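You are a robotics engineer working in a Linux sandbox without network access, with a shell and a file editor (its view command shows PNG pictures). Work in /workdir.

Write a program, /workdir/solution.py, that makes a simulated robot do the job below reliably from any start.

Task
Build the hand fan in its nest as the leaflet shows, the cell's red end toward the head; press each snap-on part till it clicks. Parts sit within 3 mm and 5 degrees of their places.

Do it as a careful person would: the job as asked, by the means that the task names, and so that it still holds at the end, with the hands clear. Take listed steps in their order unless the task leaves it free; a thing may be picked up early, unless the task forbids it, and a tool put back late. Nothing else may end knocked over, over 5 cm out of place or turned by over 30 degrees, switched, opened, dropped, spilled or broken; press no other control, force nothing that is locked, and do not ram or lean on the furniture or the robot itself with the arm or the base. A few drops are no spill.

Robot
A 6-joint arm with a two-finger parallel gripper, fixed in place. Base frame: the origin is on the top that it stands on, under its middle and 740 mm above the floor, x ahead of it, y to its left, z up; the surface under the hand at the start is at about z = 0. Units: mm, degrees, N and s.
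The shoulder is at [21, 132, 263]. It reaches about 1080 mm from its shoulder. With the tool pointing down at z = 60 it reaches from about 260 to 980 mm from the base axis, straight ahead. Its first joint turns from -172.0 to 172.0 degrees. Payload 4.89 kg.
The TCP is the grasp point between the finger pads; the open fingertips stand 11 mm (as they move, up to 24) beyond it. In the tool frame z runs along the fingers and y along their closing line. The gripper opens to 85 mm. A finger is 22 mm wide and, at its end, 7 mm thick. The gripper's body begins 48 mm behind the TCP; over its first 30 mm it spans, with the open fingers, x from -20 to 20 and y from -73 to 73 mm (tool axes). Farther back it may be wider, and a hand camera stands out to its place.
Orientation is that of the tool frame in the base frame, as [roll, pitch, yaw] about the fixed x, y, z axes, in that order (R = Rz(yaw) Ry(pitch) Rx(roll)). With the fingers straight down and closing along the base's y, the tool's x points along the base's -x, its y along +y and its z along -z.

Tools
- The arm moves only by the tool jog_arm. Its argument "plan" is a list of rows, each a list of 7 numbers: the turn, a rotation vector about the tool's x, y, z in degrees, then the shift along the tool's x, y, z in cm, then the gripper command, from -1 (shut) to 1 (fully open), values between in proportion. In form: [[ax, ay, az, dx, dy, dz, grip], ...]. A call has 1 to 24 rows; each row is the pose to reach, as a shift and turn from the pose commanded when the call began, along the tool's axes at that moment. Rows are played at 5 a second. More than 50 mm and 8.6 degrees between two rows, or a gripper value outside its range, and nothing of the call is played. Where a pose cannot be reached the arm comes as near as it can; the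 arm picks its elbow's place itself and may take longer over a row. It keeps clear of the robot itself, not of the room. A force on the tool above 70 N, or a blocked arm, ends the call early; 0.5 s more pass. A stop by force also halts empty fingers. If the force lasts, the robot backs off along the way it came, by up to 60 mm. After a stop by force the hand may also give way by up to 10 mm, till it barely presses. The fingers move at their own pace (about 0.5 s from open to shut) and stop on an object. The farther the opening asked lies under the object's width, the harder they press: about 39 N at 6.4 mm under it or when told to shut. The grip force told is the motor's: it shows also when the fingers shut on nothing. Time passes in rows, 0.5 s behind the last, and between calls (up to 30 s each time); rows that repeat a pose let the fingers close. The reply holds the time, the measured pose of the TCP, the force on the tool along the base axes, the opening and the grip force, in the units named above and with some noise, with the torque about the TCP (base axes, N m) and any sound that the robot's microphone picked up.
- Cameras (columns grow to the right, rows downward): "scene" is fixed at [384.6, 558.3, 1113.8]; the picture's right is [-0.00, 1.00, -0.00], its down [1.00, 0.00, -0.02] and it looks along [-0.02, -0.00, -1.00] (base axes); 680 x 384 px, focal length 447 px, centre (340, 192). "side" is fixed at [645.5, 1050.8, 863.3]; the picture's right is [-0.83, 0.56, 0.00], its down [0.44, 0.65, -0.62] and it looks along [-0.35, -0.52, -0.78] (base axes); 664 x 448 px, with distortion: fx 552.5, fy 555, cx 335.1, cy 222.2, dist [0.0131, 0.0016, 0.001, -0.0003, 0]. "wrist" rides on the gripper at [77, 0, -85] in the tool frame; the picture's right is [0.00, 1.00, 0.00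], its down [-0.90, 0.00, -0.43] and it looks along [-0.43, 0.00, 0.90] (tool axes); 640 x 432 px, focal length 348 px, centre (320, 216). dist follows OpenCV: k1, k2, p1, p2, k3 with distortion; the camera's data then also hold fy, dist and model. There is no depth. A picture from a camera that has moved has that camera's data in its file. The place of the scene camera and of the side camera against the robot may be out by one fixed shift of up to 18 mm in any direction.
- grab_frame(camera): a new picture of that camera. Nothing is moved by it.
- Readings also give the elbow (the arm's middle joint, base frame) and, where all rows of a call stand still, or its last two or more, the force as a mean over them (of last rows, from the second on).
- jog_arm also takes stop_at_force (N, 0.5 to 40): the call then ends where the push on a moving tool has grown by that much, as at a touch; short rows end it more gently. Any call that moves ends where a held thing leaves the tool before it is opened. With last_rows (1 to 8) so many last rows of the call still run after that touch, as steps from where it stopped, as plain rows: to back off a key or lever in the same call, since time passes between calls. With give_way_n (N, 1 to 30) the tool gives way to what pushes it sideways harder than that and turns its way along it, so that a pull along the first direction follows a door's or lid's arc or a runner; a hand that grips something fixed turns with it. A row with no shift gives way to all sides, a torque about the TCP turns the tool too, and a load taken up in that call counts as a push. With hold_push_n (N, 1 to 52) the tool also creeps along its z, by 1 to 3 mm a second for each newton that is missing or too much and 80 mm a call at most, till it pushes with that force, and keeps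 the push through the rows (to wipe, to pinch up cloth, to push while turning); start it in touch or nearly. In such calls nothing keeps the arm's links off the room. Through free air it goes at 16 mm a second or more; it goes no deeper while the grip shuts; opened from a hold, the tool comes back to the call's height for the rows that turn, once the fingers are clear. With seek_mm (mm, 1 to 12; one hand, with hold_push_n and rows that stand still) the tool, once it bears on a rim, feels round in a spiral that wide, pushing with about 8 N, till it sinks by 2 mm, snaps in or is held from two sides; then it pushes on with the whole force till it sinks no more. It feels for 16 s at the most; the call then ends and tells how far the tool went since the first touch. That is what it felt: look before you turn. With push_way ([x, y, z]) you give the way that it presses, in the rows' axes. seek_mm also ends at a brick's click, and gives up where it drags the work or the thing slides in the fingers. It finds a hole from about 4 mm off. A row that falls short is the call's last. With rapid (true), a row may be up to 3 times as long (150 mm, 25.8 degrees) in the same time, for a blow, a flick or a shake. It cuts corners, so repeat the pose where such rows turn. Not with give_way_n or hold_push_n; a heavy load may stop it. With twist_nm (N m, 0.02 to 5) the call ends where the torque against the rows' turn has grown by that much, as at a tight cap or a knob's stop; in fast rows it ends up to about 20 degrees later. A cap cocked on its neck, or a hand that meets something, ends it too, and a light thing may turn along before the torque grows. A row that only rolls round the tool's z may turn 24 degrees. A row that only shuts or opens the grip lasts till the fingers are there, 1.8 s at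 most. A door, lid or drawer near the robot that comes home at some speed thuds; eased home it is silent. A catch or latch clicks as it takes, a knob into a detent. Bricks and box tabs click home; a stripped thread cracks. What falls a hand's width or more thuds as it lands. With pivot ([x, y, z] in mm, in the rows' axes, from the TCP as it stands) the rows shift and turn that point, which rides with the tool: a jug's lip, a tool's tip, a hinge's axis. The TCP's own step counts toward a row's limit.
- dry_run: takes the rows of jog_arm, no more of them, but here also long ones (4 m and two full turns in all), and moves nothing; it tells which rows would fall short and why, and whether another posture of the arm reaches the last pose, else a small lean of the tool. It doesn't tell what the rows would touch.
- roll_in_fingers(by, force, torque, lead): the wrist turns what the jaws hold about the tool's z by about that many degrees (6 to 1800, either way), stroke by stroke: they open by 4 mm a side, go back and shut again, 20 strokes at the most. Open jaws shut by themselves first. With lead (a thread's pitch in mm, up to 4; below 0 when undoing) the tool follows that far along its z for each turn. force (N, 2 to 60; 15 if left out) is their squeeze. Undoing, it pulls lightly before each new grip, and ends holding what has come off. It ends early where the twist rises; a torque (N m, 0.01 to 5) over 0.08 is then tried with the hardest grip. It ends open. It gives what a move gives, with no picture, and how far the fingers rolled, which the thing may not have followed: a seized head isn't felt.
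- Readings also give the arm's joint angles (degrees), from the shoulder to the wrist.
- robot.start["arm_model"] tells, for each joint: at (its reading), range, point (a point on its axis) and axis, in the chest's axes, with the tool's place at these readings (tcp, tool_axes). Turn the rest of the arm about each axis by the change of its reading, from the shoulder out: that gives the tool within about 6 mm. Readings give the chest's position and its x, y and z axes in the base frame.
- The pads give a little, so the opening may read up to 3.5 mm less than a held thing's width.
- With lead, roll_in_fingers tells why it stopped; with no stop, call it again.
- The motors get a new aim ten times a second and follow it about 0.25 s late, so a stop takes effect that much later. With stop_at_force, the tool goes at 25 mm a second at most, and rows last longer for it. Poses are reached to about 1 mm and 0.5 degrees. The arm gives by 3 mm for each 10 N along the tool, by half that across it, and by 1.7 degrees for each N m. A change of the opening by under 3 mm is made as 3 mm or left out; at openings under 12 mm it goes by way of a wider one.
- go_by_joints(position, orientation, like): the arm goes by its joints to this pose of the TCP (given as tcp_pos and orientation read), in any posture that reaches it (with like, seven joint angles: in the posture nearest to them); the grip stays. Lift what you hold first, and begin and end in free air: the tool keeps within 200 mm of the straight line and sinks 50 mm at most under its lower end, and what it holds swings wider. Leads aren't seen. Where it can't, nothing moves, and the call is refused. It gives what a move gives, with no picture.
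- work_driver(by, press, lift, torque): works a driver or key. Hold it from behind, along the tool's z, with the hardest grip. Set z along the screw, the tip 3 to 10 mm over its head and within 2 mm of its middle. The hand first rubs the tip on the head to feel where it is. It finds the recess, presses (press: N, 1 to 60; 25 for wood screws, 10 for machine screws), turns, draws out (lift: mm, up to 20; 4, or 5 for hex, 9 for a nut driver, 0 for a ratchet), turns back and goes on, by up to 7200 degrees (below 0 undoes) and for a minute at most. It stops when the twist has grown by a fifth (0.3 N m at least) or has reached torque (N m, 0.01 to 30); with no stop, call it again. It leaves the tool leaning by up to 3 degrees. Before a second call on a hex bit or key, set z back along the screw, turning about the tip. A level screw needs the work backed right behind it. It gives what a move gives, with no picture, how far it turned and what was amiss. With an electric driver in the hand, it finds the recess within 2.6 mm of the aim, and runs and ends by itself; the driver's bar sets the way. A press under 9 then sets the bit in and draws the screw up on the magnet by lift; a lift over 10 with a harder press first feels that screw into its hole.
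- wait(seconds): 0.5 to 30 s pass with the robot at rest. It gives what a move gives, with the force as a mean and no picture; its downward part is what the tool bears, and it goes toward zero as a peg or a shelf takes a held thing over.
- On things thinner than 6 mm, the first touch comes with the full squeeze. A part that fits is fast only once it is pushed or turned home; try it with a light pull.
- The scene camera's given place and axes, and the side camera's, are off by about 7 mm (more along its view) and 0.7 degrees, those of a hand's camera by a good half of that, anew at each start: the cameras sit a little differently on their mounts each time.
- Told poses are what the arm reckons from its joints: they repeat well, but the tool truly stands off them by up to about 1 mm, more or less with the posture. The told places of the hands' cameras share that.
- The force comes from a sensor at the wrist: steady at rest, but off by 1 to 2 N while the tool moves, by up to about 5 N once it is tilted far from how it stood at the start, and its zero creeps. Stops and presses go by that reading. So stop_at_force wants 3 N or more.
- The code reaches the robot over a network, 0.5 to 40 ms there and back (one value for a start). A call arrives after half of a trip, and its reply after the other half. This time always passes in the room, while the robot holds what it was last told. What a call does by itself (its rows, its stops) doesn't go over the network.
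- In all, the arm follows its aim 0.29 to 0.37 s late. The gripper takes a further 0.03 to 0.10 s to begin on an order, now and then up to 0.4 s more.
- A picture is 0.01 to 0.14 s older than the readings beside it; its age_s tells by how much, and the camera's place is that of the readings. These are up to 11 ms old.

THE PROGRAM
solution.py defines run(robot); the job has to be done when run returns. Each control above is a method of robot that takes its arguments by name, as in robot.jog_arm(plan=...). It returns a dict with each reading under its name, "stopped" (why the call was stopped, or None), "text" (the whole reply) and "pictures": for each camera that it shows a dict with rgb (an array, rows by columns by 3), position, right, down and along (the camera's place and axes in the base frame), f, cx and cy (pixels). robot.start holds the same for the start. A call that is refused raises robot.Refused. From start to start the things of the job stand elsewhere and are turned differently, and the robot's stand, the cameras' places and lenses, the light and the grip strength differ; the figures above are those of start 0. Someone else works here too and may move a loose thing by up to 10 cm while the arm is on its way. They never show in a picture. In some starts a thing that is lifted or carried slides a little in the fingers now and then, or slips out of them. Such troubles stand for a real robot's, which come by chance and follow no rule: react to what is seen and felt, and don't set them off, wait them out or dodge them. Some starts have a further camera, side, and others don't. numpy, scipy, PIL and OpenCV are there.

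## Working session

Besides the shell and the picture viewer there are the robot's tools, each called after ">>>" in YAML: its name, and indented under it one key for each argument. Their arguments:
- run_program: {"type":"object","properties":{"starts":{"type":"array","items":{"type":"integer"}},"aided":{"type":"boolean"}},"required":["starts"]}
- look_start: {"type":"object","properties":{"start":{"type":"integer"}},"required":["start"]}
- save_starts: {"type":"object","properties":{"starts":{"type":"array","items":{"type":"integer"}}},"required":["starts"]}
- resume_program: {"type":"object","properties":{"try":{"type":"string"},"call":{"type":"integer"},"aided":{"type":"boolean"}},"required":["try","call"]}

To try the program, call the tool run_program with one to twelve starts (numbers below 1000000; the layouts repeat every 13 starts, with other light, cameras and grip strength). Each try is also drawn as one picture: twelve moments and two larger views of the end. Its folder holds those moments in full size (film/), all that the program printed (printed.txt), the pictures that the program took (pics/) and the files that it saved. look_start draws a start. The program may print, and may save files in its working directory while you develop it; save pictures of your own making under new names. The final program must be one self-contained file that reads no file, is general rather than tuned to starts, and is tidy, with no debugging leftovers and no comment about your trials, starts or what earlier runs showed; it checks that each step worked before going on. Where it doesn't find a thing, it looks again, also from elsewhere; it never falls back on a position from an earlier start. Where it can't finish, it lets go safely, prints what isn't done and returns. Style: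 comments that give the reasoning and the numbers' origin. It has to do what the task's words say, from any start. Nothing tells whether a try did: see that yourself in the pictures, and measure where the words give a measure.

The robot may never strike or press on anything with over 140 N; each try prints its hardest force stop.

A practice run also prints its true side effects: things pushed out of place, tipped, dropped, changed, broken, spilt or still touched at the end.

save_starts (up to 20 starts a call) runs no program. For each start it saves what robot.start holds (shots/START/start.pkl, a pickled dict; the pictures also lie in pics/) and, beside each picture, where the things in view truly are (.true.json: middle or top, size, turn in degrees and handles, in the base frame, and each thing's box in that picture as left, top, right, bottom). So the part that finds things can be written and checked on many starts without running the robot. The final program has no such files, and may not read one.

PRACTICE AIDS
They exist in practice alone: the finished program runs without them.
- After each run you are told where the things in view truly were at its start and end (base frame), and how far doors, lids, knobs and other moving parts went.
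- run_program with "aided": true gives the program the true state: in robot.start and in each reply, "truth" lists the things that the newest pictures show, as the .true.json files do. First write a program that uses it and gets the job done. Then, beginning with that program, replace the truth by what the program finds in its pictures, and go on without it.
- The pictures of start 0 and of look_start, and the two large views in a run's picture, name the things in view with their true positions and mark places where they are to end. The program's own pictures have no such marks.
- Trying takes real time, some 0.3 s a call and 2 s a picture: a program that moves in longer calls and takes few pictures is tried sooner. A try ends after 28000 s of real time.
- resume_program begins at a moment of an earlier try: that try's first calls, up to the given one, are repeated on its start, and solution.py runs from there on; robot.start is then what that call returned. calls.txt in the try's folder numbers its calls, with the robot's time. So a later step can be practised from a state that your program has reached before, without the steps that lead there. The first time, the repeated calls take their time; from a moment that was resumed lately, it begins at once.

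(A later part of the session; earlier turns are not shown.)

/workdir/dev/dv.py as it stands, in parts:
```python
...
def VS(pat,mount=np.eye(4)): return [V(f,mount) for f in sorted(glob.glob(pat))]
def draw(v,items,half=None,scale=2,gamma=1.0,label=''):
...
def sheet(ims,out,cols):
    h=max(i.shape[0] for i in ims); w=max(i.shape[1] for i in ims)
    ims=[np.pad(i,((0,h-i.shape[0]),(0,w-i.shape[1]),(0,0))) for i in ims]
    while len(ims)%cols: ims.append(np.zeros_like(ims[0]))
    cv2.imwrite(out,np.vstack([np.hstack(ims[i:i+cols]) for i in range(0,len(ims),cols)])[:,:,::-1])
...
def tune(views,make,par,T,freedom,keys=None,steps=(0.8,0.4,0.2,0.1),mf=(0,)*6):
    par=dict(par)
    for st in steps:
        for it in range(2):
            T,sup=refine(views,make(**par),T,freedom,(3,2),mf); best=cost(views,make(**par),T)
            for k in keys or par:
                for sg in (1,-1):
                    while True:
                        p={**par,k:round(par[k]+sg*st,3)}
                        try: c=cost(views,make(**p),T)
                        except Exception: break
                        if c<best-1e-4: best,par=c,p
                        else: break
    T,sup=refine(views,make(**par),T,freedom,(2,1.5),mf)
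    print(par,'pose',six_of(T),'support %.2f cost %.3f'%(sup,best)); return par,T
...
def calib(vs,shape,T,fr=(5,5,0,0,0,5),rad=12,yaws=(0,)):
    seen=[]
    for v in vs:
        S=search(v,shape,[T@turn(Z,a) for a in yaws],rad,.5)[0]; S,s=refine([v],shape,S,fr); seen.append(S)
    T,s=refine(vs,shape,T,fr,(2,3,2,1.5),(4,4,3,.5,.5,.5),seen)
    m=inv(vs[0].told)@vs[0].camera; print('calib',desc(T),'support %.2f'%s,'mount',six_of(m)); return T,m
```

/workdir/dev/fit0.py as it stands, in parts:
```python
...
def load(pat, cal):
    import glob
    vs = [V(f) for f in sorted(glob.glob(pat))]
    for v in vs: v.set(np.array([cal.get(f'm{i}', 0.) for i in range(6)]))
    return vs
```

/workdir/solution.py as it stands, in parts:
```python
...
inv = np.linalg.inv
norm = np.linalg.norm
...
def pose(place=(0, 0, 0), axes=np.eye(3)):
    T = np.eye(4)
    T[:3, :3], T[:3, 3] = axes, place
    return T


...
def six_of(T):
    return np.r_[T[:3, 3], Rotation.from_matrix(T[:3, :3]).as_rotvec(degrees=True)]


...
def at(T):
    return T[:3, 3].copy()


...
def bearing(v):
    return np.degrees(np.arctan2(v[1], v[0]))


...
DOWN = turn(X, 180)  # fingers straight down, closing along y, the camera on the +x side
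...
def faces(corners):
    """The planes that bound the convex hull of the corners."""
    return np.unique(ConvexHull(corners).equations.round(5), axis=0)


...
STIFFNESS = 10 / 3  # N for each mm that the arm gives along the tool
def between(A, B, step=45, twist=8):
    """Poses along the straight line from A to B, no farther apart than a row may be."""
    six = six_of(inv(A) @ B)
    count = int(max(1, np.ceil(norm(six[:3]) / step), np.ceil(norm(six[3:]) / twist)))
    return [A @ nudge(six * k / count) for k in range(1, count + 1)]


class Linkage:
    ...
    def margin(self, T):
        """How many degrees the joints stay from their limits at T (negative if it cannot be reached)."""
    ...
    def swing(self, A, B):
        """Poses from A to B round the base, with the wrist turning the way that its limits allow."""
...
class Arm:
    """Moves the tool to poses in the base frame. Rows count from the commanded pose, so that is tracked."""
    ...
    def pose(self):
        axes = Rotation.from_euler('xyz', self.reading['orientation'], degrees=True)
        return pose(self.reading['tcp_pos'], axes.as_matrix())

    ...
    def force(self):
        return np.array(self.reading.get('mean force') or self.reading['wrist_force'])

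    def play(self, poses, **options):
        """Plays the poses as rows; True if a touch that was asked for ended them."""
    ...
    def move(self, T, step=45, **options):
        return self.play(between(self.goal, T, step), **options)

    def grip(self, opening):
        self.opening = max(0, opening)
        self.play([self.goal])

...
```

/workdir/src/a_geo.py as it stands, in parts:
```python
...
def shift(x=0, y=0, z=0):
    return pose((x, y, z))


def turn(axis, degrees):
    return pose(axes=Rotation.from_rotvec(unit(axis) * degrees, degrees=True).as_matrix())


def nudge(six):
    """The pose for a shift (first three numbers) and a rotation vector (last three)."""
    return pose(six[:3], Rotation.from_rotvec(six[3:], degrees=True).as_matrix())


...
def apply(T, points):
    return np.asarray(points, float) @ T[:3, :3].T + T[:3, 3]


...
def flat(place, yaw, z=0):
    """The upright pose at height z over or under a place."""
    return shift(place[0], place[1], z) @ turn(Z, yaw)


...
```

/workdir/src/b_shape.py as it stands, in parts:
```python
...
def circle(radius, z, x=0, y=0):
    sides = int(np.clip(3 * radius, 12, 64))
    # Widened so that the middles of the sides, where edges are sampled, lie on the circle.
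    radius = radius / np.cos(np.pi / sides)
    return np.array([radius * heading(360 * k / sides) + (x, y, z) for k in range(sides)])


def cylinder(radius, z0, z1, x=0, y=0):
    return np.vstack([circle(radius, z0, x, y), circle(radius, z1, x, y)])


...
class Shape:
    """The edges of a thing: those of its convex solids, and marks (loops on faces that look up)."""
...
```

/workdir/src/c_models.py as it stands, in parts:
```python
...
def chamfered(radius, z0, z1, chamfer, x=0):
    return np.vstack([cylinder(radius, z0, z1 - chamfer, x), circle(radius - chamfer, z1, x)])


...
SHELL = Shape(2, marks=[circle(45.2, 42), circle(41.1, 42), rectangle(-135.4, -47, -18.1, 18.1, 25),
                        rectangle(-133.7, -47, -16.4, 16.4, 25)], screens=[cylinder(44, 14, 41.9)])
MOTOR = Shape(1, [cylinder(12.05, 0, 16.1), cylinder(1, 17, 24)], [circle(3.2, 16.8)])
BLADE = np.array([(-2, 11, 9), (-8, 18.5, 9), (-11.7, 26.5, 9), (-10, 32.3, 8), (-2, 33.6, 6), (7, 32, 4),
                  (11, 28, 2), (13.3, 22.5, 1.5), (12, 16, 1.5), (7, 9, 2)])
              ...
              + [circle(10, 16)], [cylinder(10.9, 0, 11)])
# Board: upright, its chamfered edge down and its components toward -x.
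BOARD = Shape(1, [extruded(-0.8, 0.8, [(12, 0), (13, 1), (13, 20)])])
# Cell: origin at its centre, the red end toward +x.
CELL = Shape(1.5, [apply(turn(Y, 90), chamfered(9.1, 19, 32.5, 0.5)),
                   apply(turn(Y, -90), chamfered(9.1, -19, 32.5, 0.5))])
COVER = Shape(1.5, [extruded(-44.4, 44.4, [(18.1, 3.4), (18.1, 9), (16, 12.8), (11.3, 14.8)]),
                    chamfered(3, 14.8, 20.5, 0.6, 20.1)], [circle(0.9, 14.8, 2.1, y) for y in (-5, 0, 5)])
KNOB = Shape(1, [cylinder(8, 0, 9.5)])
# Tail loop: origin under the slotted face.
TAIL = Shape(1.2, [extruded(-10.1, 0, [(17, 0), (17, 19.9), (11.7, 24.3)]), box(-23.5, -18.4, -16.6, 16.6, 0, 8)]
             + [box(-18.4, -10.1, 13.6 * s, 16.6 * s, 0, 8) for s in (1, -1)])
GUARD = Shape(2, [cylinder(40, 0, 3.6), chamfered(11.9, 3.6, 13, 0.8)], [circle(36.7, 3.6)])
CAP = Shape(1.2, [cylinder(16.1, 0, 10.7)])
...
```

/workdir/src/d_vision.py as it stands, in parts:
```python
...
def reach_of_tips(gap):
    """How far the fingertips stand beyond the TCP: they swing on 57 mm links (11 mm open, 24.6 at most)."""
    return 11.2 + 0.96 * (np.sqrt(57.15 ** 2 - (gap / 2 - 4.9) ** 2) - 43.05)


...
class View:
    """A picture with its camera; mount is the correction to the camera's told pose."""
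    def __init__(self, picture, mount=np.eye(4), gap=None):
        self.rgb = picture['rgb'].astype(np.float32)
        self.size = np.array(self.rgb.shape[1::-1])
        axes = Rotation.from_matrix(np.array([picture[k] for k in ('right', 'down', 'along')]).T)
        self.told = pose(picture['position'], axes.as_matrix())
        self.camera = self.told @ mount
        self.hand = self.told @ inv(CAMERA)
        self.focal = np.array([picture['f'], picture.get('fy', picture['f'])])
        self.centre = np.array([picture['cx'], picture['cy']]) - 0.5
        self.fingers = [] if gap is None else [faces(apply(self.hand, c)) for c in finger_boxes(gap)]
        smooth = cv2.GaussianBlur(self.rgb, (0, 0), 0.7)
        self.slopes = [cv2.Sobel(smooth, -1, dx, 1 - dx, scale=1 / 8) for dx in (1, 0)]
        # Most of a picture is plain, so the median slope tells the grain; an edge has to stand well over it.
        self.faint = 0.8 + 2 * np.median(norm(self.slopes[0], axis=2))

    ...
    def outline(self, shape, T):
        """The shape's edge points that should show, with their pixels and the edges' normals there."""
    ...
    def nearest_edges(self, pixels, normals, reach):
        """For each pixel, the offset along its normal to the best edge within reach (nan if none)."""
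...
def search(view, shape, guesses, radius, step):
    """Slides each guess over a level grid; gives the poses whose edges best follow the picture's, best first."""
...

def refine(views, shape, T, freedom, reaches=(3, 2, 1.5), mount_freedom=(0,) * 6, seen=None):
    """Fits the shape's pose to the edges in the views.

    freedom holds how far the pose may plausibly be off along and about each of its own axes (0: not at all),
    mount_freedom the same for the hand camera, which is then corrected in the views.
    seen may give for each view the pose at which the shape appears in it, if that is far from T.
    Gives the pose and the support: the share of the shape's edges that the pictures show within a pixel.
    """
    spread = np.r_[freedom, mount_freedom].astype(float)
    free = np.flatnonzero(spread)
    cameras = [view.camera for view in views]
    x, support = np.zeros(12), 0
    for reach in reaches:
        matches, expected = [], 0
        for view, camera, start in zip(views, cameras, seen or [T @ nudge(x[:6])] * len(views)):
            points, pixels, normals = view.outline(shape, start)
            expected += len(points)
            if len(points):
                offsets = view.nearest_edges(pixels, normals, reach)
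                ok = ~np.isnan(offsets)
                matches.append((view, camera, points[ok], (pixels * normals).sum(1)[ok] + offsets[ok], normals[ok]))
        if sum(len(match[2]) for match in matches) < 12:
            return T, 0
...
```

View /workdir/dev/m1.png

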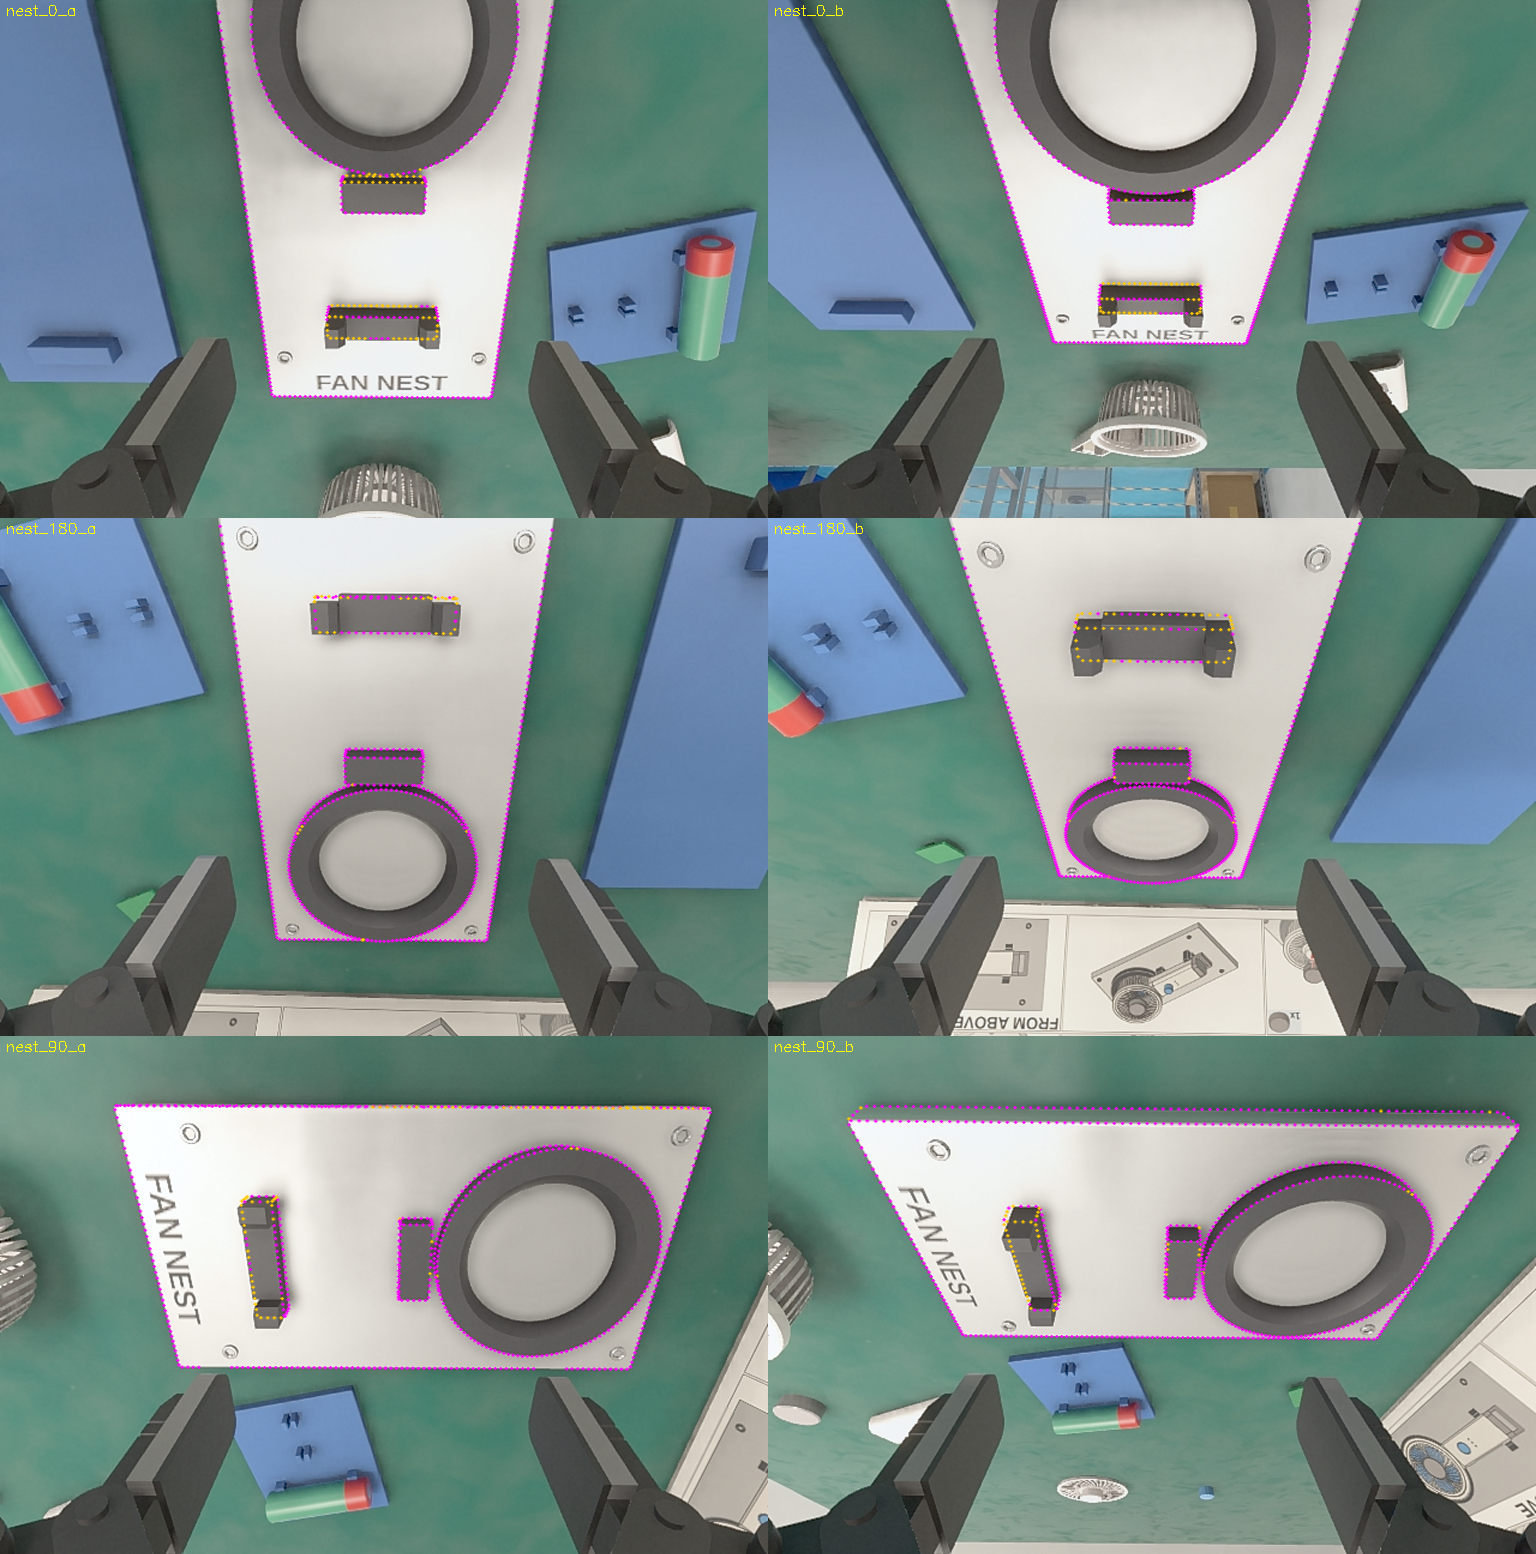

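```bash
cd /workdir/dev; cat > t6.py <<'E'
from dv import *
D='/workdir/runs/009_start12/'
m=nudge(np.array([.15,-1.4,.22,0,.04,-.41]))
vs=VS(D+'guard_*.pkl',m)
def guard(R=40,z0=0,h=3,ri=36,rh=16,rb=11.5,H=13,ch=.8,zh=3):
    return Shape(2,[cylinder(R,z0,h),chamfered(rb,zh,H,ch)],[circle(ri,h),circle(rh,zh),circle(rb-ch,H)])
par=dict(R=40,z0=.5,h=4.5,ri=36.5,rh=15.3,rb=11.9,H=13,ch=.8,zh=4)
T=search(vs[0],guard(**par),[flat((787,-516),0)],5,.5)[0]
par,T=tune(vs,guard,par,T,(3,3,0,0,0,0))
A=[draw(v,[(guard(**par),T)],150,1.3) for v in vs]
vs=VS(D+'knob_*.pkl',m)
def knob(r=7.8,h=10): return Shape(1,[cylinder(r,0,h)])
T=search(vs[0],knob(),[flat((878,-423),0)],5,.5)[0]
par,T=tune(vs,knob,dict(r=7.8,h=10),T,(3,3,0,0,0,0))
vs=VS(D+'board_*.pkl',m)
def board(w=13,h=20,t=.8,ch=1.2):
    prof=[(w-ch,0),(w,ch),(w,h)]
    return Shape(1.0,[np.array([(x,s*y,z) for x in(-t,t) for s in (1,-1) for y,z in prof])])
T=flat((753,-229),160+270,5)@turn(Y,5)@turn(Z,180)@turn(Y,-90)@shift(z=-10)
T=search(vs[0],board(),[T],5,.5)[0]
par,T=tune(vs,board,dict(w=13,h=20,t=.8,ch=1.2),T,(2,5,5,5,3,1),steps=(.4,.2,.1)); print(T, apply(T,[0,0,10]))
A+=[draw(v,[(board(**par),T)],75,2.6) for v in vs[:4]]
# mount of start 6 from the guard and board
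v6=VS('/workdir/runs/005_start6/board_*.pkl')
B=flat((419,398),79+270,apply(T,[0,0,10])[2])@turn(Y,5)@turn(Z,180)@turn(Y,-90)@shift(z=-10)
B,m6=calib(v6,board(**par),B,(0.01,5,5,5,3,1)); pickle.dump(m6,open('m6.pkl','wb'))
vs=VS('/workdir/runs/005_start6/rotor_*.pkl',m6)
par={f'{c}{i}':float(BLADE[i,j]) for i in range(len(BLADE)) for j,c in enumerate('xyz')}; par.update(r=10.9,h=16,ch=.9)
def rotor(r,h,ch,**b):
    B=np.array([[b[f'{c}{i}'] for c in 'xyz'] for i in range(len(BLADE))])
    return Shape(1.5,[chamfered(r,11,h,ch)],[apply(turn(Z,72*k),B) for k in range(5)]+[circle(r-ch,h)],[cylinder(r,0,11)])
T=flat((437.8,320.6),0)
par,T=tune(vs,rotor,par,T,(3,3,0,0,0,3),steps=(1.2,.6,.3))
A+=[draw(v,[(rotor(**par),T)],150,1.3) for v in vs[:4]]
print([[par[f'{c}{i}'] for c in 'xyz'] for i in range(len(BLADE))])
sheet(A,'m1.png',4)
E
time python3 t6.py
```

```text
{'R': 40.3, 'z0': 1.5, 'h': 4.5, 'ri': 36.9, 'rh': 15.3, 'rb': 12.0, 'H': 13.5, 'ch': 1.0, 'zh': 4.3} pose [ 786.71 -515.46    0.      0.      0.      0.  ] support 0.85 cost 0.764
{'r': 8.1, 'h': 9.9} pose [ 878.47 -422.51    0.      0.      0.      0.  ] support 0.85 cost 0.751
{'w': 13.0, 'h': 19.7, 't': 0.7, 'ch': 0.9} pose [ 749.91 -236.8     6.84  -87.6   -60.38  -81.48] support 0.85 cost 0.715
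[[   0.03    0.94    0.35  749.91]
 [   0.06   -0.35    0.93 -236.8 ]
 [   1.     -0.01   -0.07    6.84]
 [   0.      0.      0.      1.  ]] [ 753.4  -227.46    6.16]
calib [409.52 400.11   7.01] yaw -10.1 tilt [131.49  -0.81] support 0.85 mount [-3.79 -0.02 -0.46 -0.35 -0.22  0.04]
{'x0': -2.0, 'y0': 11.3, 'z0': 9.0, 'x1': -8.0, 'y1': 18.5, 'z1': 9.0, 'x2': -12.9, 'y2': 25.6, 'z2': 9.0, 'x3': -11.2, 'y3': 32.3, 'z3': 9.2, 'x4': 0.1, 'y4': 34.8, 'z4': 5.1, 'x5': 7.6, 'y5': 33.2, 'z5': 2.5, 'x6': 12.2, 'y6': 27.4, 'z6': 2.6, 'x7': 13.6, 'y7': 21.3, 'z7': 2.7, 'x8': 11.4, 'y8': 14.8, 'z8': 2.7, 'x9': 7.0, 'y9': 8.4, 'z9': 2.3, 'r': 10.9, 'h': 17.5, 'ch': 0.9} pose [437.79 320.53   0.     0.     0.    -1.39] support 0.80 cost 0.932
[[-2.0, 11.3, 9.0], [-8.0, 18.5, 9.0], [-12.9, 25.6, 9.0], [-11.2, 32.3, 9.2], [0.1, 34.8, 5.1], [7.6, 33.2, 2.5], [12.2, 27.4, 2.6], [13.6, 21.3, 2.7], [11.4, 14.8, 2.7], [7.0, 8.4, 2.3]]
real	0m27.357s
user	0m26.144s
sys	0m0.441s
```

View /workdir/dev/m1.png

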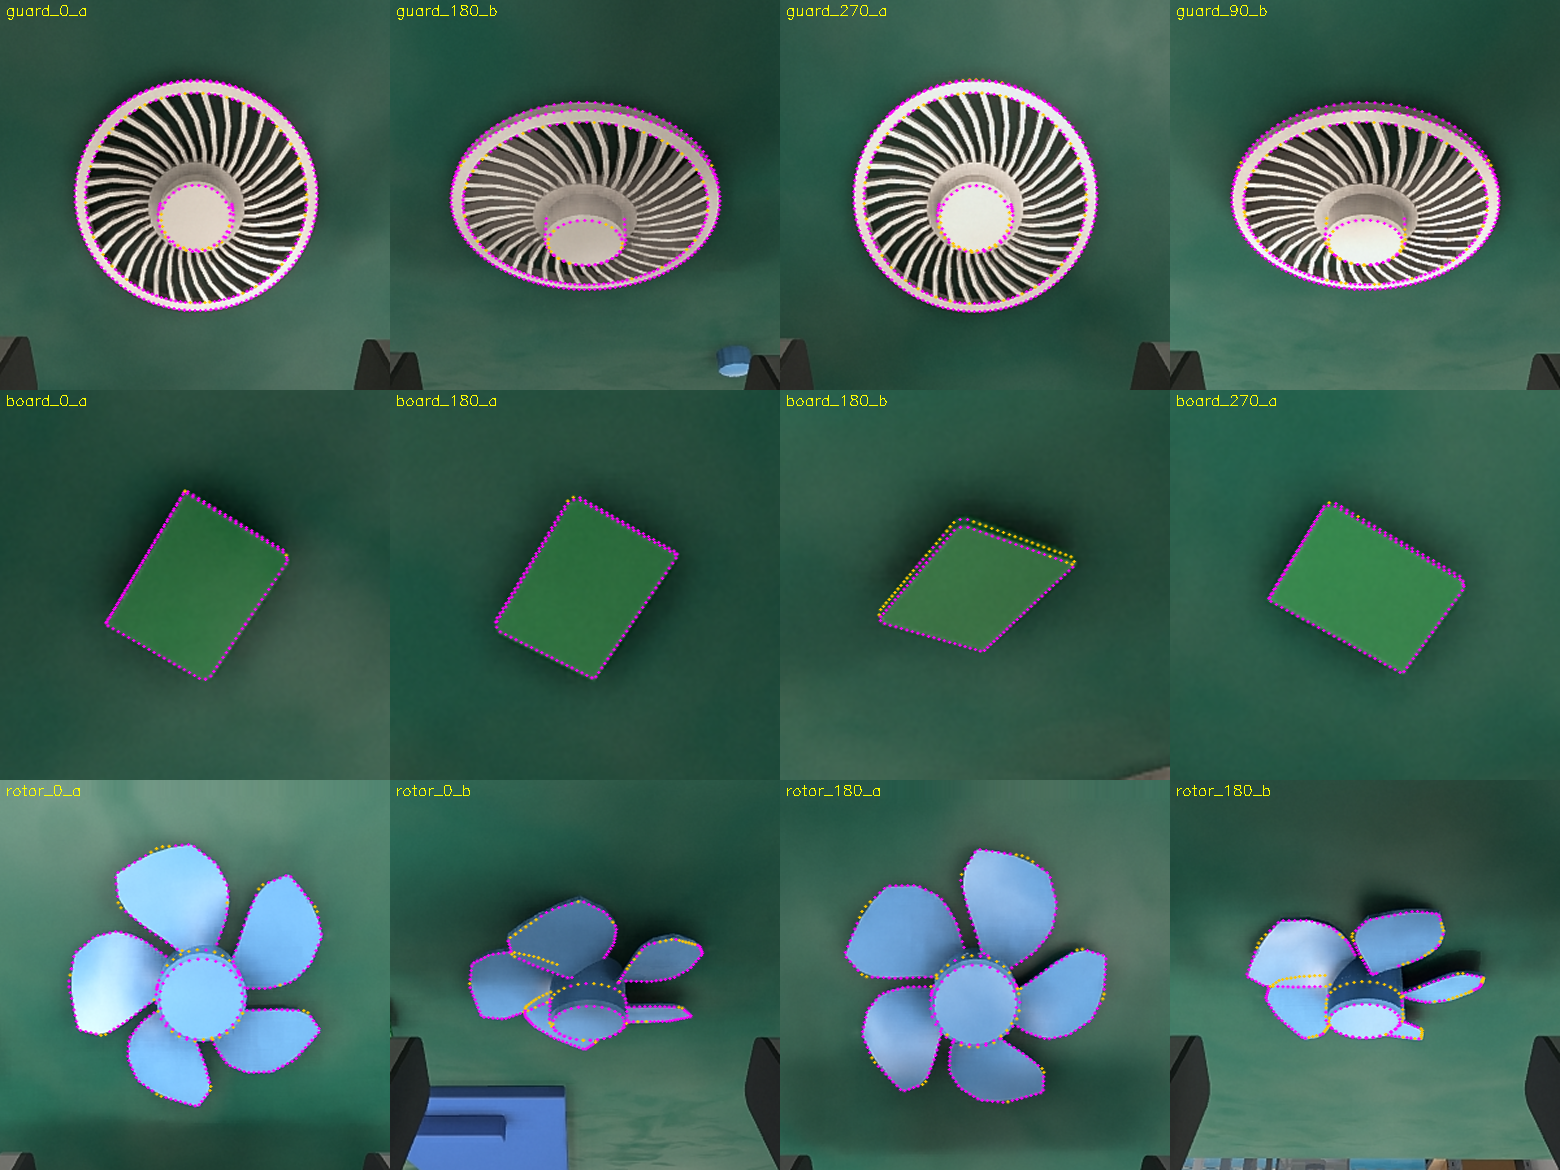

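```bash
cd /workdir; python3 - <<'E'
s=open('src/c_models.py').read()
a=s.index('BLADE ='); b=s.index('# Board:')
s=s[:a]+'''BLADE = np.array([(-2, 11.3, 8.2), (-8, 18.5, 8.2), (-12.4, 25.6, 8.2), (-11, 32.3, 8.2), (0, 34.3, 4.5),
                  (7.6, 33, 1.8), (12.2, 27.4, 1.8), (13.6, 21.3, 1.8), (11.4, 14.8, 1.8), (7, 8.4, 1.6)])
ROTOR = Shape(1.5, marks=[apply(turn(Z, 72 * k), BLADE) for k in range(5)] + [circle(10, 16.2)],
              screens=[chamfered(10.9, 0, 16.2, 0.9)])
'''+s[b:]
s=s.replace("GUARD = Shape(2, [cylinder(40, 0, 3.6), chamfered(11.9, 3.6, 13, 0.8)], [circle(36.7, 3.6)])","GUARD = Shape(2, [cylinder(40.2, 0.9, 3.9)], [circle(36.9, 3.9), circle(15.3, 3.7), circle(11, 12.9)],\n              [chamfered(12, 3.7, 12.9, 1)])")
s=s.replace("cylinder(8, 0, 9.5)","cylinder(8.1, 0, 9.3)").replace("(13, 20)","(13, 19.8)")
open('src/c_models.py','w').write(s)
s=open('src/d_vision.py').read()
s=s.replace("reaches=(3, 2, 1.5), mount_freedom=(0,) * 6, seen=None):","reaches=(3, 2, 1.5), frame=None, mount_freedom=(0,) * 6, seen=None):")
s=s.replace("along and about each of its own axes (0: not at all),\n    mount_freedom the same","along and about each axis of the frame (0: not at all;\n    the frame is the shape's own if none is given), mount_freedom the same")
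s=s.replace("    x, support = np.zeros(12), 0\n","    frame = T if frame is None else frame\n    x, support = np.zeros(12), 0\n\n    def moved(x):\n        return frame @ nudge(x[:6]) @ inv(frame) @ T\n\n")
s=s.replace("T @ nudge(x[:6])","moved(x)").replace("self.fingers","self.screens")
open('src/d_vision.py','w').write(s)
s=open('dev/dv.py').read()
s=s.replace("(3,2),mf)","(3,2),None,mf)").replace("(2,1.5),mf)","(2,1.5),None,mf)").replace("(2,3,2,1.5),(4,4,3,.5,.5,.5)","(2,3,2,1.5),None,(4,4,3,.5,.5,.5)")
open('dev/dv.py','w').write(s)
E
cat > dev/xs.py <<'E'
import pickle
np.set_printoptions(suppress=True,precision=2,linewidth=200)
M12=nudge(np.array([.15,-1.4,.22,0,.04,-.41])); N12=flat((622.5,-154.1),44.87)
COUNT=[0]
def go(a,T,z=130):
    A=shift(z=max(0,z-a.goal[2,3]))@a.goal; B=shift(z=max(0,z-T[2,3]))@T
    a.play(between(a.goal,A)+a.linkage.swing(A,B)+between(B,T)+[T])
def look(a,name):
    r=a.robot.grab_frame(camera='wrist'); r['finger_gap']=a.gap; r['tcp_pos']=a.reading['tcp_pos']; r['orientation']=a.reading['orientation']
    COUNT[0]+=1; v=View(r['pictures']['wrist'],M12,a.gap); v.name=f'{COUNT[0]:03d}_{name}'; v.r=r; v.items=[]
    pickle.dump(r,open(v.name+'.pkl','wb')); return v
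def show(v,shape,T,label=''):
    v.items.append((shape,T)); im=cv2.resize(v.rgb.astype(np.uint8),None,fx=2,fy=2,interpolation=cv2.INTER_CUBIC)
    for s,P in v.items:
        _,u,n=v.outline(s,P)
        if len(u):
            for p,d in zip(u,v.nearest_edges(u,n,1.5)):
                cv2.circle(im,tuple(np.round(((p+.5)*2-.5)*8).astype(int)),8,(255,0,255) if abs(d)<1 else (255,200,0),-1,cv2.LINE_AA,3)
    cv2.imwrite(v.name+'.jpg',im[:,:,::-1],[1,92])
def desc(T): return '%s yaw %.1f tilt %s'%(at(T),bearing(T[:3,0]),six_of(inv(flat(at(T),bearing(T[:3,0])))@T)[3:5])
def truth(a,name):
    for cam in ('scene','side'):
        r=a.robot.grab_frame(camera=cam)
        for t in r['truth']['things'] if isinstance(r['truth'],dict) else r['truth']:
            if name in t['name']: return t
def say(a,tag,F=None):
    F=N12@shift(z=12.2) if F is None else F
    print(f"  {tag:12s} t{a.reading['time']:.1f} cmd",apply(inv(F),at(a.goal)).round(1),'pos',apply(inv(F),at(a.pose)).round(1),'F',(a.force@F[:3,:3]).round(1),'T',(np.array(a.reading['ft_torque'])@F[:3,:3]).round(2),'gap',a.gap,a.reading['grip_force'],a.reading.get('heard',''))
def grasp(x,tipz,w): return shift(x,0,tipz+reach_of_tips(w))@DOWN
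PARTS=dict(
 motor=(MOTOR,grasp(0,7,24),24,shift(z=5),True),
 rotor=(ROTOR,grasp(0,9.5,22),21.8,shift(z=22),True),
 cell=(CELL,grasp(0,-2,18),18.2,shift(-96.7,0,22),False),
 cover=(COVER,grasp(0,4.5,36),36.2,shift(-91,0,21.6),False),
 knob=(KNOB,grasp(0,2.5,16),16.2,shift(-71,0,37),True),
 loop=(TAIL,grasp(-12,4,34),34,shift(-135.6,0,11),False),
 guard=(GUARD,grasp(0,5.5,24),24,shift(z=38),True),
 cap=(CAP,grasp(0,2.5,32),32.2,shift(z=42),True),
 shell=(SHELL,grasp(-85,13,36),36.2,shift(),False))
def coarse(a,name):
    t=truth(a,name); c,y=t['centre'],t['yaw']
    if name=='shell': return flat(c,y+90,2.6)@shift(47.5)@turn(Y,-5)
    if name=='loop': return flat(c,y+90)@shift(11.7)
    if name=='cell': return flat(c,y+90,15.5)
    return flat(c,y+90)
def pick(a,name,T,yaw):
    shape,g,w,seat,rnd=PARTS[name]
    def tool(T): return T@turn(Z,yaw-bearing(T[:3,0]) if rnd else yaw)@g if rnd else T@g@turn(Z,yaw)
    a.opening=w+22
    go(a,shift(z=40)@tool(T)); v=look(a,name+'_before')
    T=search(v,shape,[T@turn(Z,d) for d in (range(0,72,4) if name=='rotor' else (0,))],6,.5)[0]
    T,s=refine([v],shape,T,(3,3,1,0,0,0 if rnd and name!='rotor' else 3) if name!='shell' else (3,3,3,3,3,3)); show(v,shape,T); print(name,'on table',desc(T),'sup %.2f'%s)
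    G=a.goal@inv(v.hand)@tool(T) if 0 else tool(T)
    a.move(shift(z=10)@G); a.move(G,10); say(a,'at grasp',T)
    a.grip(w-12); say(a,'closed',T)
    held=inv(a.pose)@T; held[1,3]=0
    a.move(shift(z=30)@G,15); v=look(a,name+'_lifted')
    held=inhand(v,name,inv(tool(T))@T)
    return held
def inhand(v,name,held):
    shape=PARTS[name][0]
    T,s=refine([v],shape,v.hand@held,(1.5,.5,1,.3,1,1),(5,3,2,1.5),v.hand@shift(z=20)); show(v,shape,T)
    print('   in hand',name,six_of(inv(held)@inv(v.hand)@T),'sup %.2f'%s); return inv(v.hand)@T
def shell_fit(v,S):
    S2,s=refine([v],SHELL,S,(1.5,1.5,.7,.5,.5,1)); show(v,SHELL,S2); print('   shell in nest',six_of(inv(N12)@S2),'sup %.2f'%s); return S2
def hover(a,name,held,S,yaw,up=15):
    shape,g,w,seat,rnd=PARTS[name]
    def tool(S,held):
        T=S@seat@inv(held)
        return S@seat@turn(Z,yaw-bearing((inv(S)@T)[:3,0]))@inv(held) if rnd else T
    go(a,shift(z=up)@tool(S,held)); v=look(a,name+'_hover')
    held=inhand(v,name,held)
    if name!='shell':
        v.screens+=[faces(apply(v.hand@held,shape.corners))]; S=shell_fit(v,S)
    W=a.pose@inv(v.hand)@tool(S,held)      # wanted reading at the seat
    W=pose(at(a.pose)-at(v.hand))@tool(S,held)
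    return W,S,held
def servo(a,W,n=3):
    for k in range(n):
        e=at(W)-at(a.pose); e[2]=0
        if norm(e)<0.25: break
        a.move(pose(e-0.6*Z)@a.goal)
def lower(a,name,W,S,held,up=8,below=6):
    a.move(shift(z=up)@W,10); servo(a,W); F=S@inv(shift(*(at(W@held)-at(W))@S[:3,:3])); say(a,'above',F)
    a.move(shift(z=-up-below)@a.goal,1.5,stop_at_force=4); say(a,'touch',F); return F
def press(a,F,limit=50):
    a.heard.clear()
    for k in range(22):
        a.move(shift(z=-1.5)@a.goal); say(a,f'push {k}',F)
        if a.heard or a.force[2]>limit: break
    a.move(shift(z=a.force[2]/STIFFNESS-0.5)@a.goal); say(a,'relaxed',F)
def leave(a,name,S,opening):
    a.grip(opening); a.move(shift(z=45)@a.goal,20); v=look(a,name+'_after'); S=shell_fit(v,S)
    t=truth(a,name); print('   truth',name,t and (apply(inv(S),t['centre']),t['yaw']-bearing(S[:3,0]),t['tilt'])); return S
E
cat > dev/e6.py <<'E'
def run(robot):
    a=Arm(robot); S=N12@shift(z=12.2)
    held=pick(a,'shell',coarse(a,'shell'),0)
    W,S,held=hover(a,'shell',held,S,0,20); F=lower(a,'shell',W,S,held); S=leave(a,'shell',S,55)
    for name,y0,y1 in (('motor',180,180),('guard',-20,180)):
        if name=='guard': break
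        held=pick(a,name,coarse(a,name),y0)
        W,S,held=hover(a,name,held,S,y1); F=lower(a,name,W,S,held); press(a,F); S=leave(a,name,S,PARTS[name][2]+12)
    # rotor: tilted fetch
    T=coarse(a,'rotor'); r=bearing(at(T)-[60,0,0])
    for lean in range(0,45,2):
        G=flat(at(T),r,0)@shift(z=9)@turn(Y,lean)@shift(-5,0,reach_of_tips(22)+1)@DOWN
        if a.linkage.margin(G)>2: break
    print('lean',lean,at(G)); a.opening=40
    go(a,shift(z=40)@G); look(a,'rotor_tilt'); a.move(G,10); say(a,'at',T); a.grip(10); say(a,'closed',T); look(a,'rotor_tilt')
    a.move(shift(z=20)@G); look(a,'rotor_tilt')
    D=shift(130,60,0)@G
    a.move(shift(z=20)@D); a.move(shift(z=-2)@D,2,stop_at_force=3); say(a,'set',T); a.grip(40); a.move(shift(z=50)@a.goal)
    name='rotor'; held=pick(a,name,coarse(a,name),180)
    W,S,held=hover(a,name,held,S,180,22); F=lower(a,name,W,S,held,12); press(a,F); S=leave(a,name,S,PARTS[name][2]+12)
E
cat src/[a-e]_*.py dev/xs.py dev/e6.py > solution.py
```

```text
(no output)
```

>>> run_program:
  starts: [12]
  aided: true

```text
start 12: the program crashed; ended at 61 s after 55 calls; force stops 0; side effects: none; picture: runs/010_start12/film.png
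truly, at the start (base frame, mm): rear shell middle [378.0, -368.0, 18.0], turned -74.0 degrees; circuit board middle [753.0, -229.0, 3.0], turned 160.0 degrees; fan motor middle [405.0, 45.0, 12.0], turned 123.0 degrees; small rotor middle [254.0, 110.0, 8.0], turned 128.0 degrees; battery cell middle [657.0, -352.0, 15.0], turned -32.0 degrees; handle cover middle [573.0, -470.0, 10.0], turned -18.0 degrees; speed knob middle [878.0, -423.0, 5.0], turned -33.0 degrees; tail loop middle [207.0, -65.0, 12.0], turned -151.0 degrees; front guard middle [787.0, -516.0, 6.0], turned -164.0 degrees; hub cap middle [497.0, -528.0, 5.0], turned -147.0 degrees; hand fan leaflet middle [796.0, -23.0, 133.0], turned -47.0 degrees; shell rest middle [446.0, -91.0, 8.0], turned -45.0 degrees
truly, at the end (base frame, mm): rear shell middle [589.0, -189.0, 33.0], turned -45.0 degrees; circuit board middle [753.0, -229.0, 3.0], turned 160.0 degrees; fan motor middle [622.0, -155.0, 29.0], turned 168.0 degrees; small rotor middle [254.0, 110.0, 8.0], turned 128.0 degrees; battery cell middle [657.0, -352.0, 15.0], turned -32.0 degrees; handle cover middle [573.0, -470.0, 10.0], turned -18.0 degrees; speed knob middle [878.0, -423.0, 5.0], turned -33.0 degrees; tail loop middle [207.0, -65.0, 12.0], turned -151.0 degrees; front guard middle [787.0, -516.0, 6.0], turned -164.0 degrees; hub cap middle [497.0, -528.0, 5.0], turned -147.0 degrees; shell rest middle [446.0, -91.0, 8.0], turned -45.0 degrees
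ove        t38.5 cmd [-0.9 -0.4 10.9] pos [-0.6 -0.7 11.3] F [-0.5 -0.2  1. ] T [ 0.04 -0.08 -0.  ] gap 23.5 53.0 
  touch        t40.4 cmd [-0.9 -0.4  5.9] pos [-0.4 -0.3  5.9] F [-0.6  0.1  1.7] T [-0.01 -0.11  0.01] gap 23.5 53.3 
  push 0       t41.2 cmd [-0.9 -0.4  4.4] pos [-0.3 -0.4  5.9] F [-0.9  0.5  4. ] T [ 0.05 -0.11 -0.  ] gap 23.5 52.5 
  push 1       t42.1 cmd [-0.9 -0.3  2.9] pos [-0.3 -0.4  5.8] F [-0.8  2.1  8.8] T [ 0.07  0.   -0.03] gap 23.5 52.5 
  push 2       t42.9 cmd [-0.9 -0.3  1.4] pos [-0.2 -0.4  5.8] F [-0.9  2.7 11.5] T [ 0.11  0.04 -0.03] gap 23.5 52.6 
  push 3       t43.8 cmd [-0.9 -0.3 -0.1] pos [-0.  -0.5  5.4] F [-0.2  3.9 14.8] T [ 0.13  0.06 -0.05] gap 23.5 53.0 
  push 4       t44.6 cmd [-0.9 -0.3 -1.6] pos [ 0.8 -0.9  2.2] F [ 1.4  2.4 10.6] T [ 0.11 -0.22  0.02] gap 23.5 52.3 
  push 5       t45.5 cmd [-0.9 -0.3 -3.1] pos [ 0.9 -1.   2.1] F [ 2.2  2.8 13. ] T [ 0.09 -0.19 -0.  ] gap 23.5 52.9 
  push 6       t46.3 cmd [-1.  -0.3 -4.6] pos [ 1.  -1.   1.4] F [ 1.5  4.2 15.6] T [ 0.11 -0.23 -0.01] gap 23.5 52.6 
  push 7       t47.2 cmd [-1.  -0.3 -6.1] pos [ 1.  -1.   1.4] F [ 1.4  4.7 18.6] T [ 0.1  -0.2  -0.01] gap 23.5 52.6 
  push 8       t48.0 cmd [-1.  -0.3 -7.6] pos [ 0.9 -1.1  1.2] F [ 0.8  5.8 23.1] T [ 0.15 -0.2  -0.02] gap 23.5 53.6 
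  push 9       t48.9 cmd [-1.  -0.3 -9.1] pos [ 0.6 -0.8  0.5] F [ 0.1  6.9 24.4] T [ 0.17 -0.14 -0.05] gap 23.5 53.0 snap
  relaxed      t49.7 cmd [-0.9 -0.3 -2.3] pos [ 0.6 -0.8  0.5] F [2.3 1.7 8.6] T [ 0.04 -0.24 -0.02] gap 23.5 52.9 
   shell in nest [ 0.1   0.   13.47  0.04 -0.25  0.12] sup 0.77
   truth motor (array([-1.02, -0.28, 15.53]), np.float64(123.01024084108847), 0)
lean 12 [254.34 110.19  34.91]
Traceback (most recent call last):
  File "solution.py", line 579, in run
    go(a,shift(z=40)@G); look(a,'rotor_tilt'); a.move(G,10); say(a,'at',T); a.grip(10); say(a,'closed',T); look(a,'rotor_tilt')
                                               ~~~~~~^^^^^^
  File "solution.py", line 465, in move
    return self.play(between(self.goal, T, step), **options)
           ~~~~~~~~~^^^^^^^^^^^^^^^^^^^^^^^^^^^^^^^^^^^^^^^^
  File "solution.py", line 458, in play
    raise Trouble('the arm fell short of a pose')
<run_path>.Trouble: the arm fell short of a pose
```

```bash
cd /workdir; cut -c1-200 runs/010_start12/printed.txt | head -22; cat > dev/mj.py <<'E'
import sys,cv2,numpy as np,glob
# usage: mj.py cols scale files... -> dev/m1.png
cols=int(sys.argv[1]); sc=float(sys.argv[2]); ims=[]
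for f in sys.argv[3:]:
    if f.endswith('pkl'):
        import pickle; im=cv2.resize(pickle.load(open(f,'rb'))['pictures']['wrist']['rgb'][:,:,::-1],None,fx=2,fy=2)
    else: im=cv2.imread(f)
    im=cv2.resize(im,None,fx=sc/2,fy=sc/2,interpolation=cv2.INTER_AREA); cv2.putText(im,f.split('/')[-1][:-4],(5,15),0,.5,(0,255,255)); ims.append(im)
while len(ims)%cols: ims.append(np.zeros_like(ims[0]))
cv2.imwrite('/workdir/dev/m1.png',np.vstack([np.hstack(ims[i:i+cols]) for i in range(0,len(ims),cols)]))
E
python3 dev/mj.py 3 0.85 runs/010_start12/*.jpg runs/010_start12/009*.pkl
```

```text
shell on table [ 425.81 -353.04    2.71] yaw 15.9 tilt [ 0.08 -5.  ] sup 0.77
  at grasp     t8.4 cmd [-85.    0.   36.3] pos [-84.4  -0.4  36.5] F [-0.  -0.4  0.8] T [0.07 0.   0.  ] gap 58.5 0.1 
  closed       t10.3 cmd [-85.    0.   36.3] pos [-84.5  -0.3  37. ] F [0.  0.1 3. ] T [ 0.05 -0.29  0.06] gap 31.1 48.8 
   in hand shell [-2.02 -0.61 -2.95 -0.04  0.57 -0.52] sup 0.38
   in hand shell [ 0.27  0.01 -0.02 -0.05  0.11 -0.  ] sup 0.40
  above        t18.2 cmd [-0.2 -0.2  6.3] pos [-0.2 -0.3  6.6] F [-0.6  0.2  1.1] T [-0.03 -0.06  0.01] gap 31.1 48.6 
  touch        t20.3 cmd [-0.2 -0.2  0.2] pos [-0.  -0.1  0.2] F [-0.5 -0.5  1.9] T [ 0.04 -0.04  0.01] gap 31.1 48.2 
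   shell in nest [ 0.25 -0.39 14.17 -0.06 -0.7  -0.07] sup 0.87
   truth shell (array([-48.38,  -0.79,  19.43]), np.float64(-89.80297921884781), 0)
motor on table [405.05  45.78  -0.71] yaw -147.0 tilt [0. 0.] sup 0.92
  at grasp     t29.4 cmd [ 0.  -0.  31.3] pos [-0.4 -0.1 31.1] F [0.4 0.4 1.5] T [-0.06  0.05 -0.01] gap 45.9 0.0 
  closed       t30.6 cmd [ 0.  -0.  31.3] pos [-0.3 -0.2 30.8] F [0.4 0.6 1.6] T [-0.07  0.04  0.  ] gap 23.5 53.3 
   in hand motor [-1.1   0.58 -0.85  0.65  1.2   0.  ] sup 0.80
   in hand motor [-0.53  0.42 -0.57  0.42  0.63 -0.06] sup 0.79
   shell in nest [-0.25 -0.12 13.56 -0.07 -0.2  -0.07] sup 0.82
  above        t38.5 cmd [-0.9 -0.4 10.9] pos [-0.6 -0.7 11.3] F [-0.5 -0.2  1. ] T [ 0.04 -0.08 -0.  ] gap 23.5 53.0 
  touch        t40.4 cmd [-0.9 -0.4  5.9] pos [-0.4 -0.3  5.9] F [-0.6  0.1  1.7] T [-0.01 -0.11  0.01] gap 23.5 53.3 
  push 0       t41.2 cmd [-0.9 -0.4  4.4] pos [-0.3 -0.4  5.9] F [-0.9  0.5  4. ] T [ 0.05 -0.11 -0.  ] gap 23.5 52.5 
  push 1       t42.1 cmd [-0.9 -0.3  2.9] pos [-0.3 -0.4  5.8] F [-0.8  2.1  8.8] T [ 0.07  0.   -0.03] gap 23.5 52.5 
  push 2       t42.9 cmd [-0.9 -0.3  1.4] pos [-0.2 -0.4  5.8] F [-0.9  2.7 11.5] T [ 0.11  0.04 -0.03] gap 23.5 52.6 
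  push 3       t43.8 cmd [-0.9 -0.3 -0.1] pos [-0.  -0.5  5.4] F [-0.2  3.9 14.8] T [ 0.13  0.06 -0.05] gap 23.5 53.0 
  push 4       t44.6 cmd [-0.9 -0.3 -1.6] pos [ 0.8 -0.9  2.2] F [ 1.4  2.4 10.6] T [ 0.11 -0.22  0.02] gap 23.5 52.3 
```

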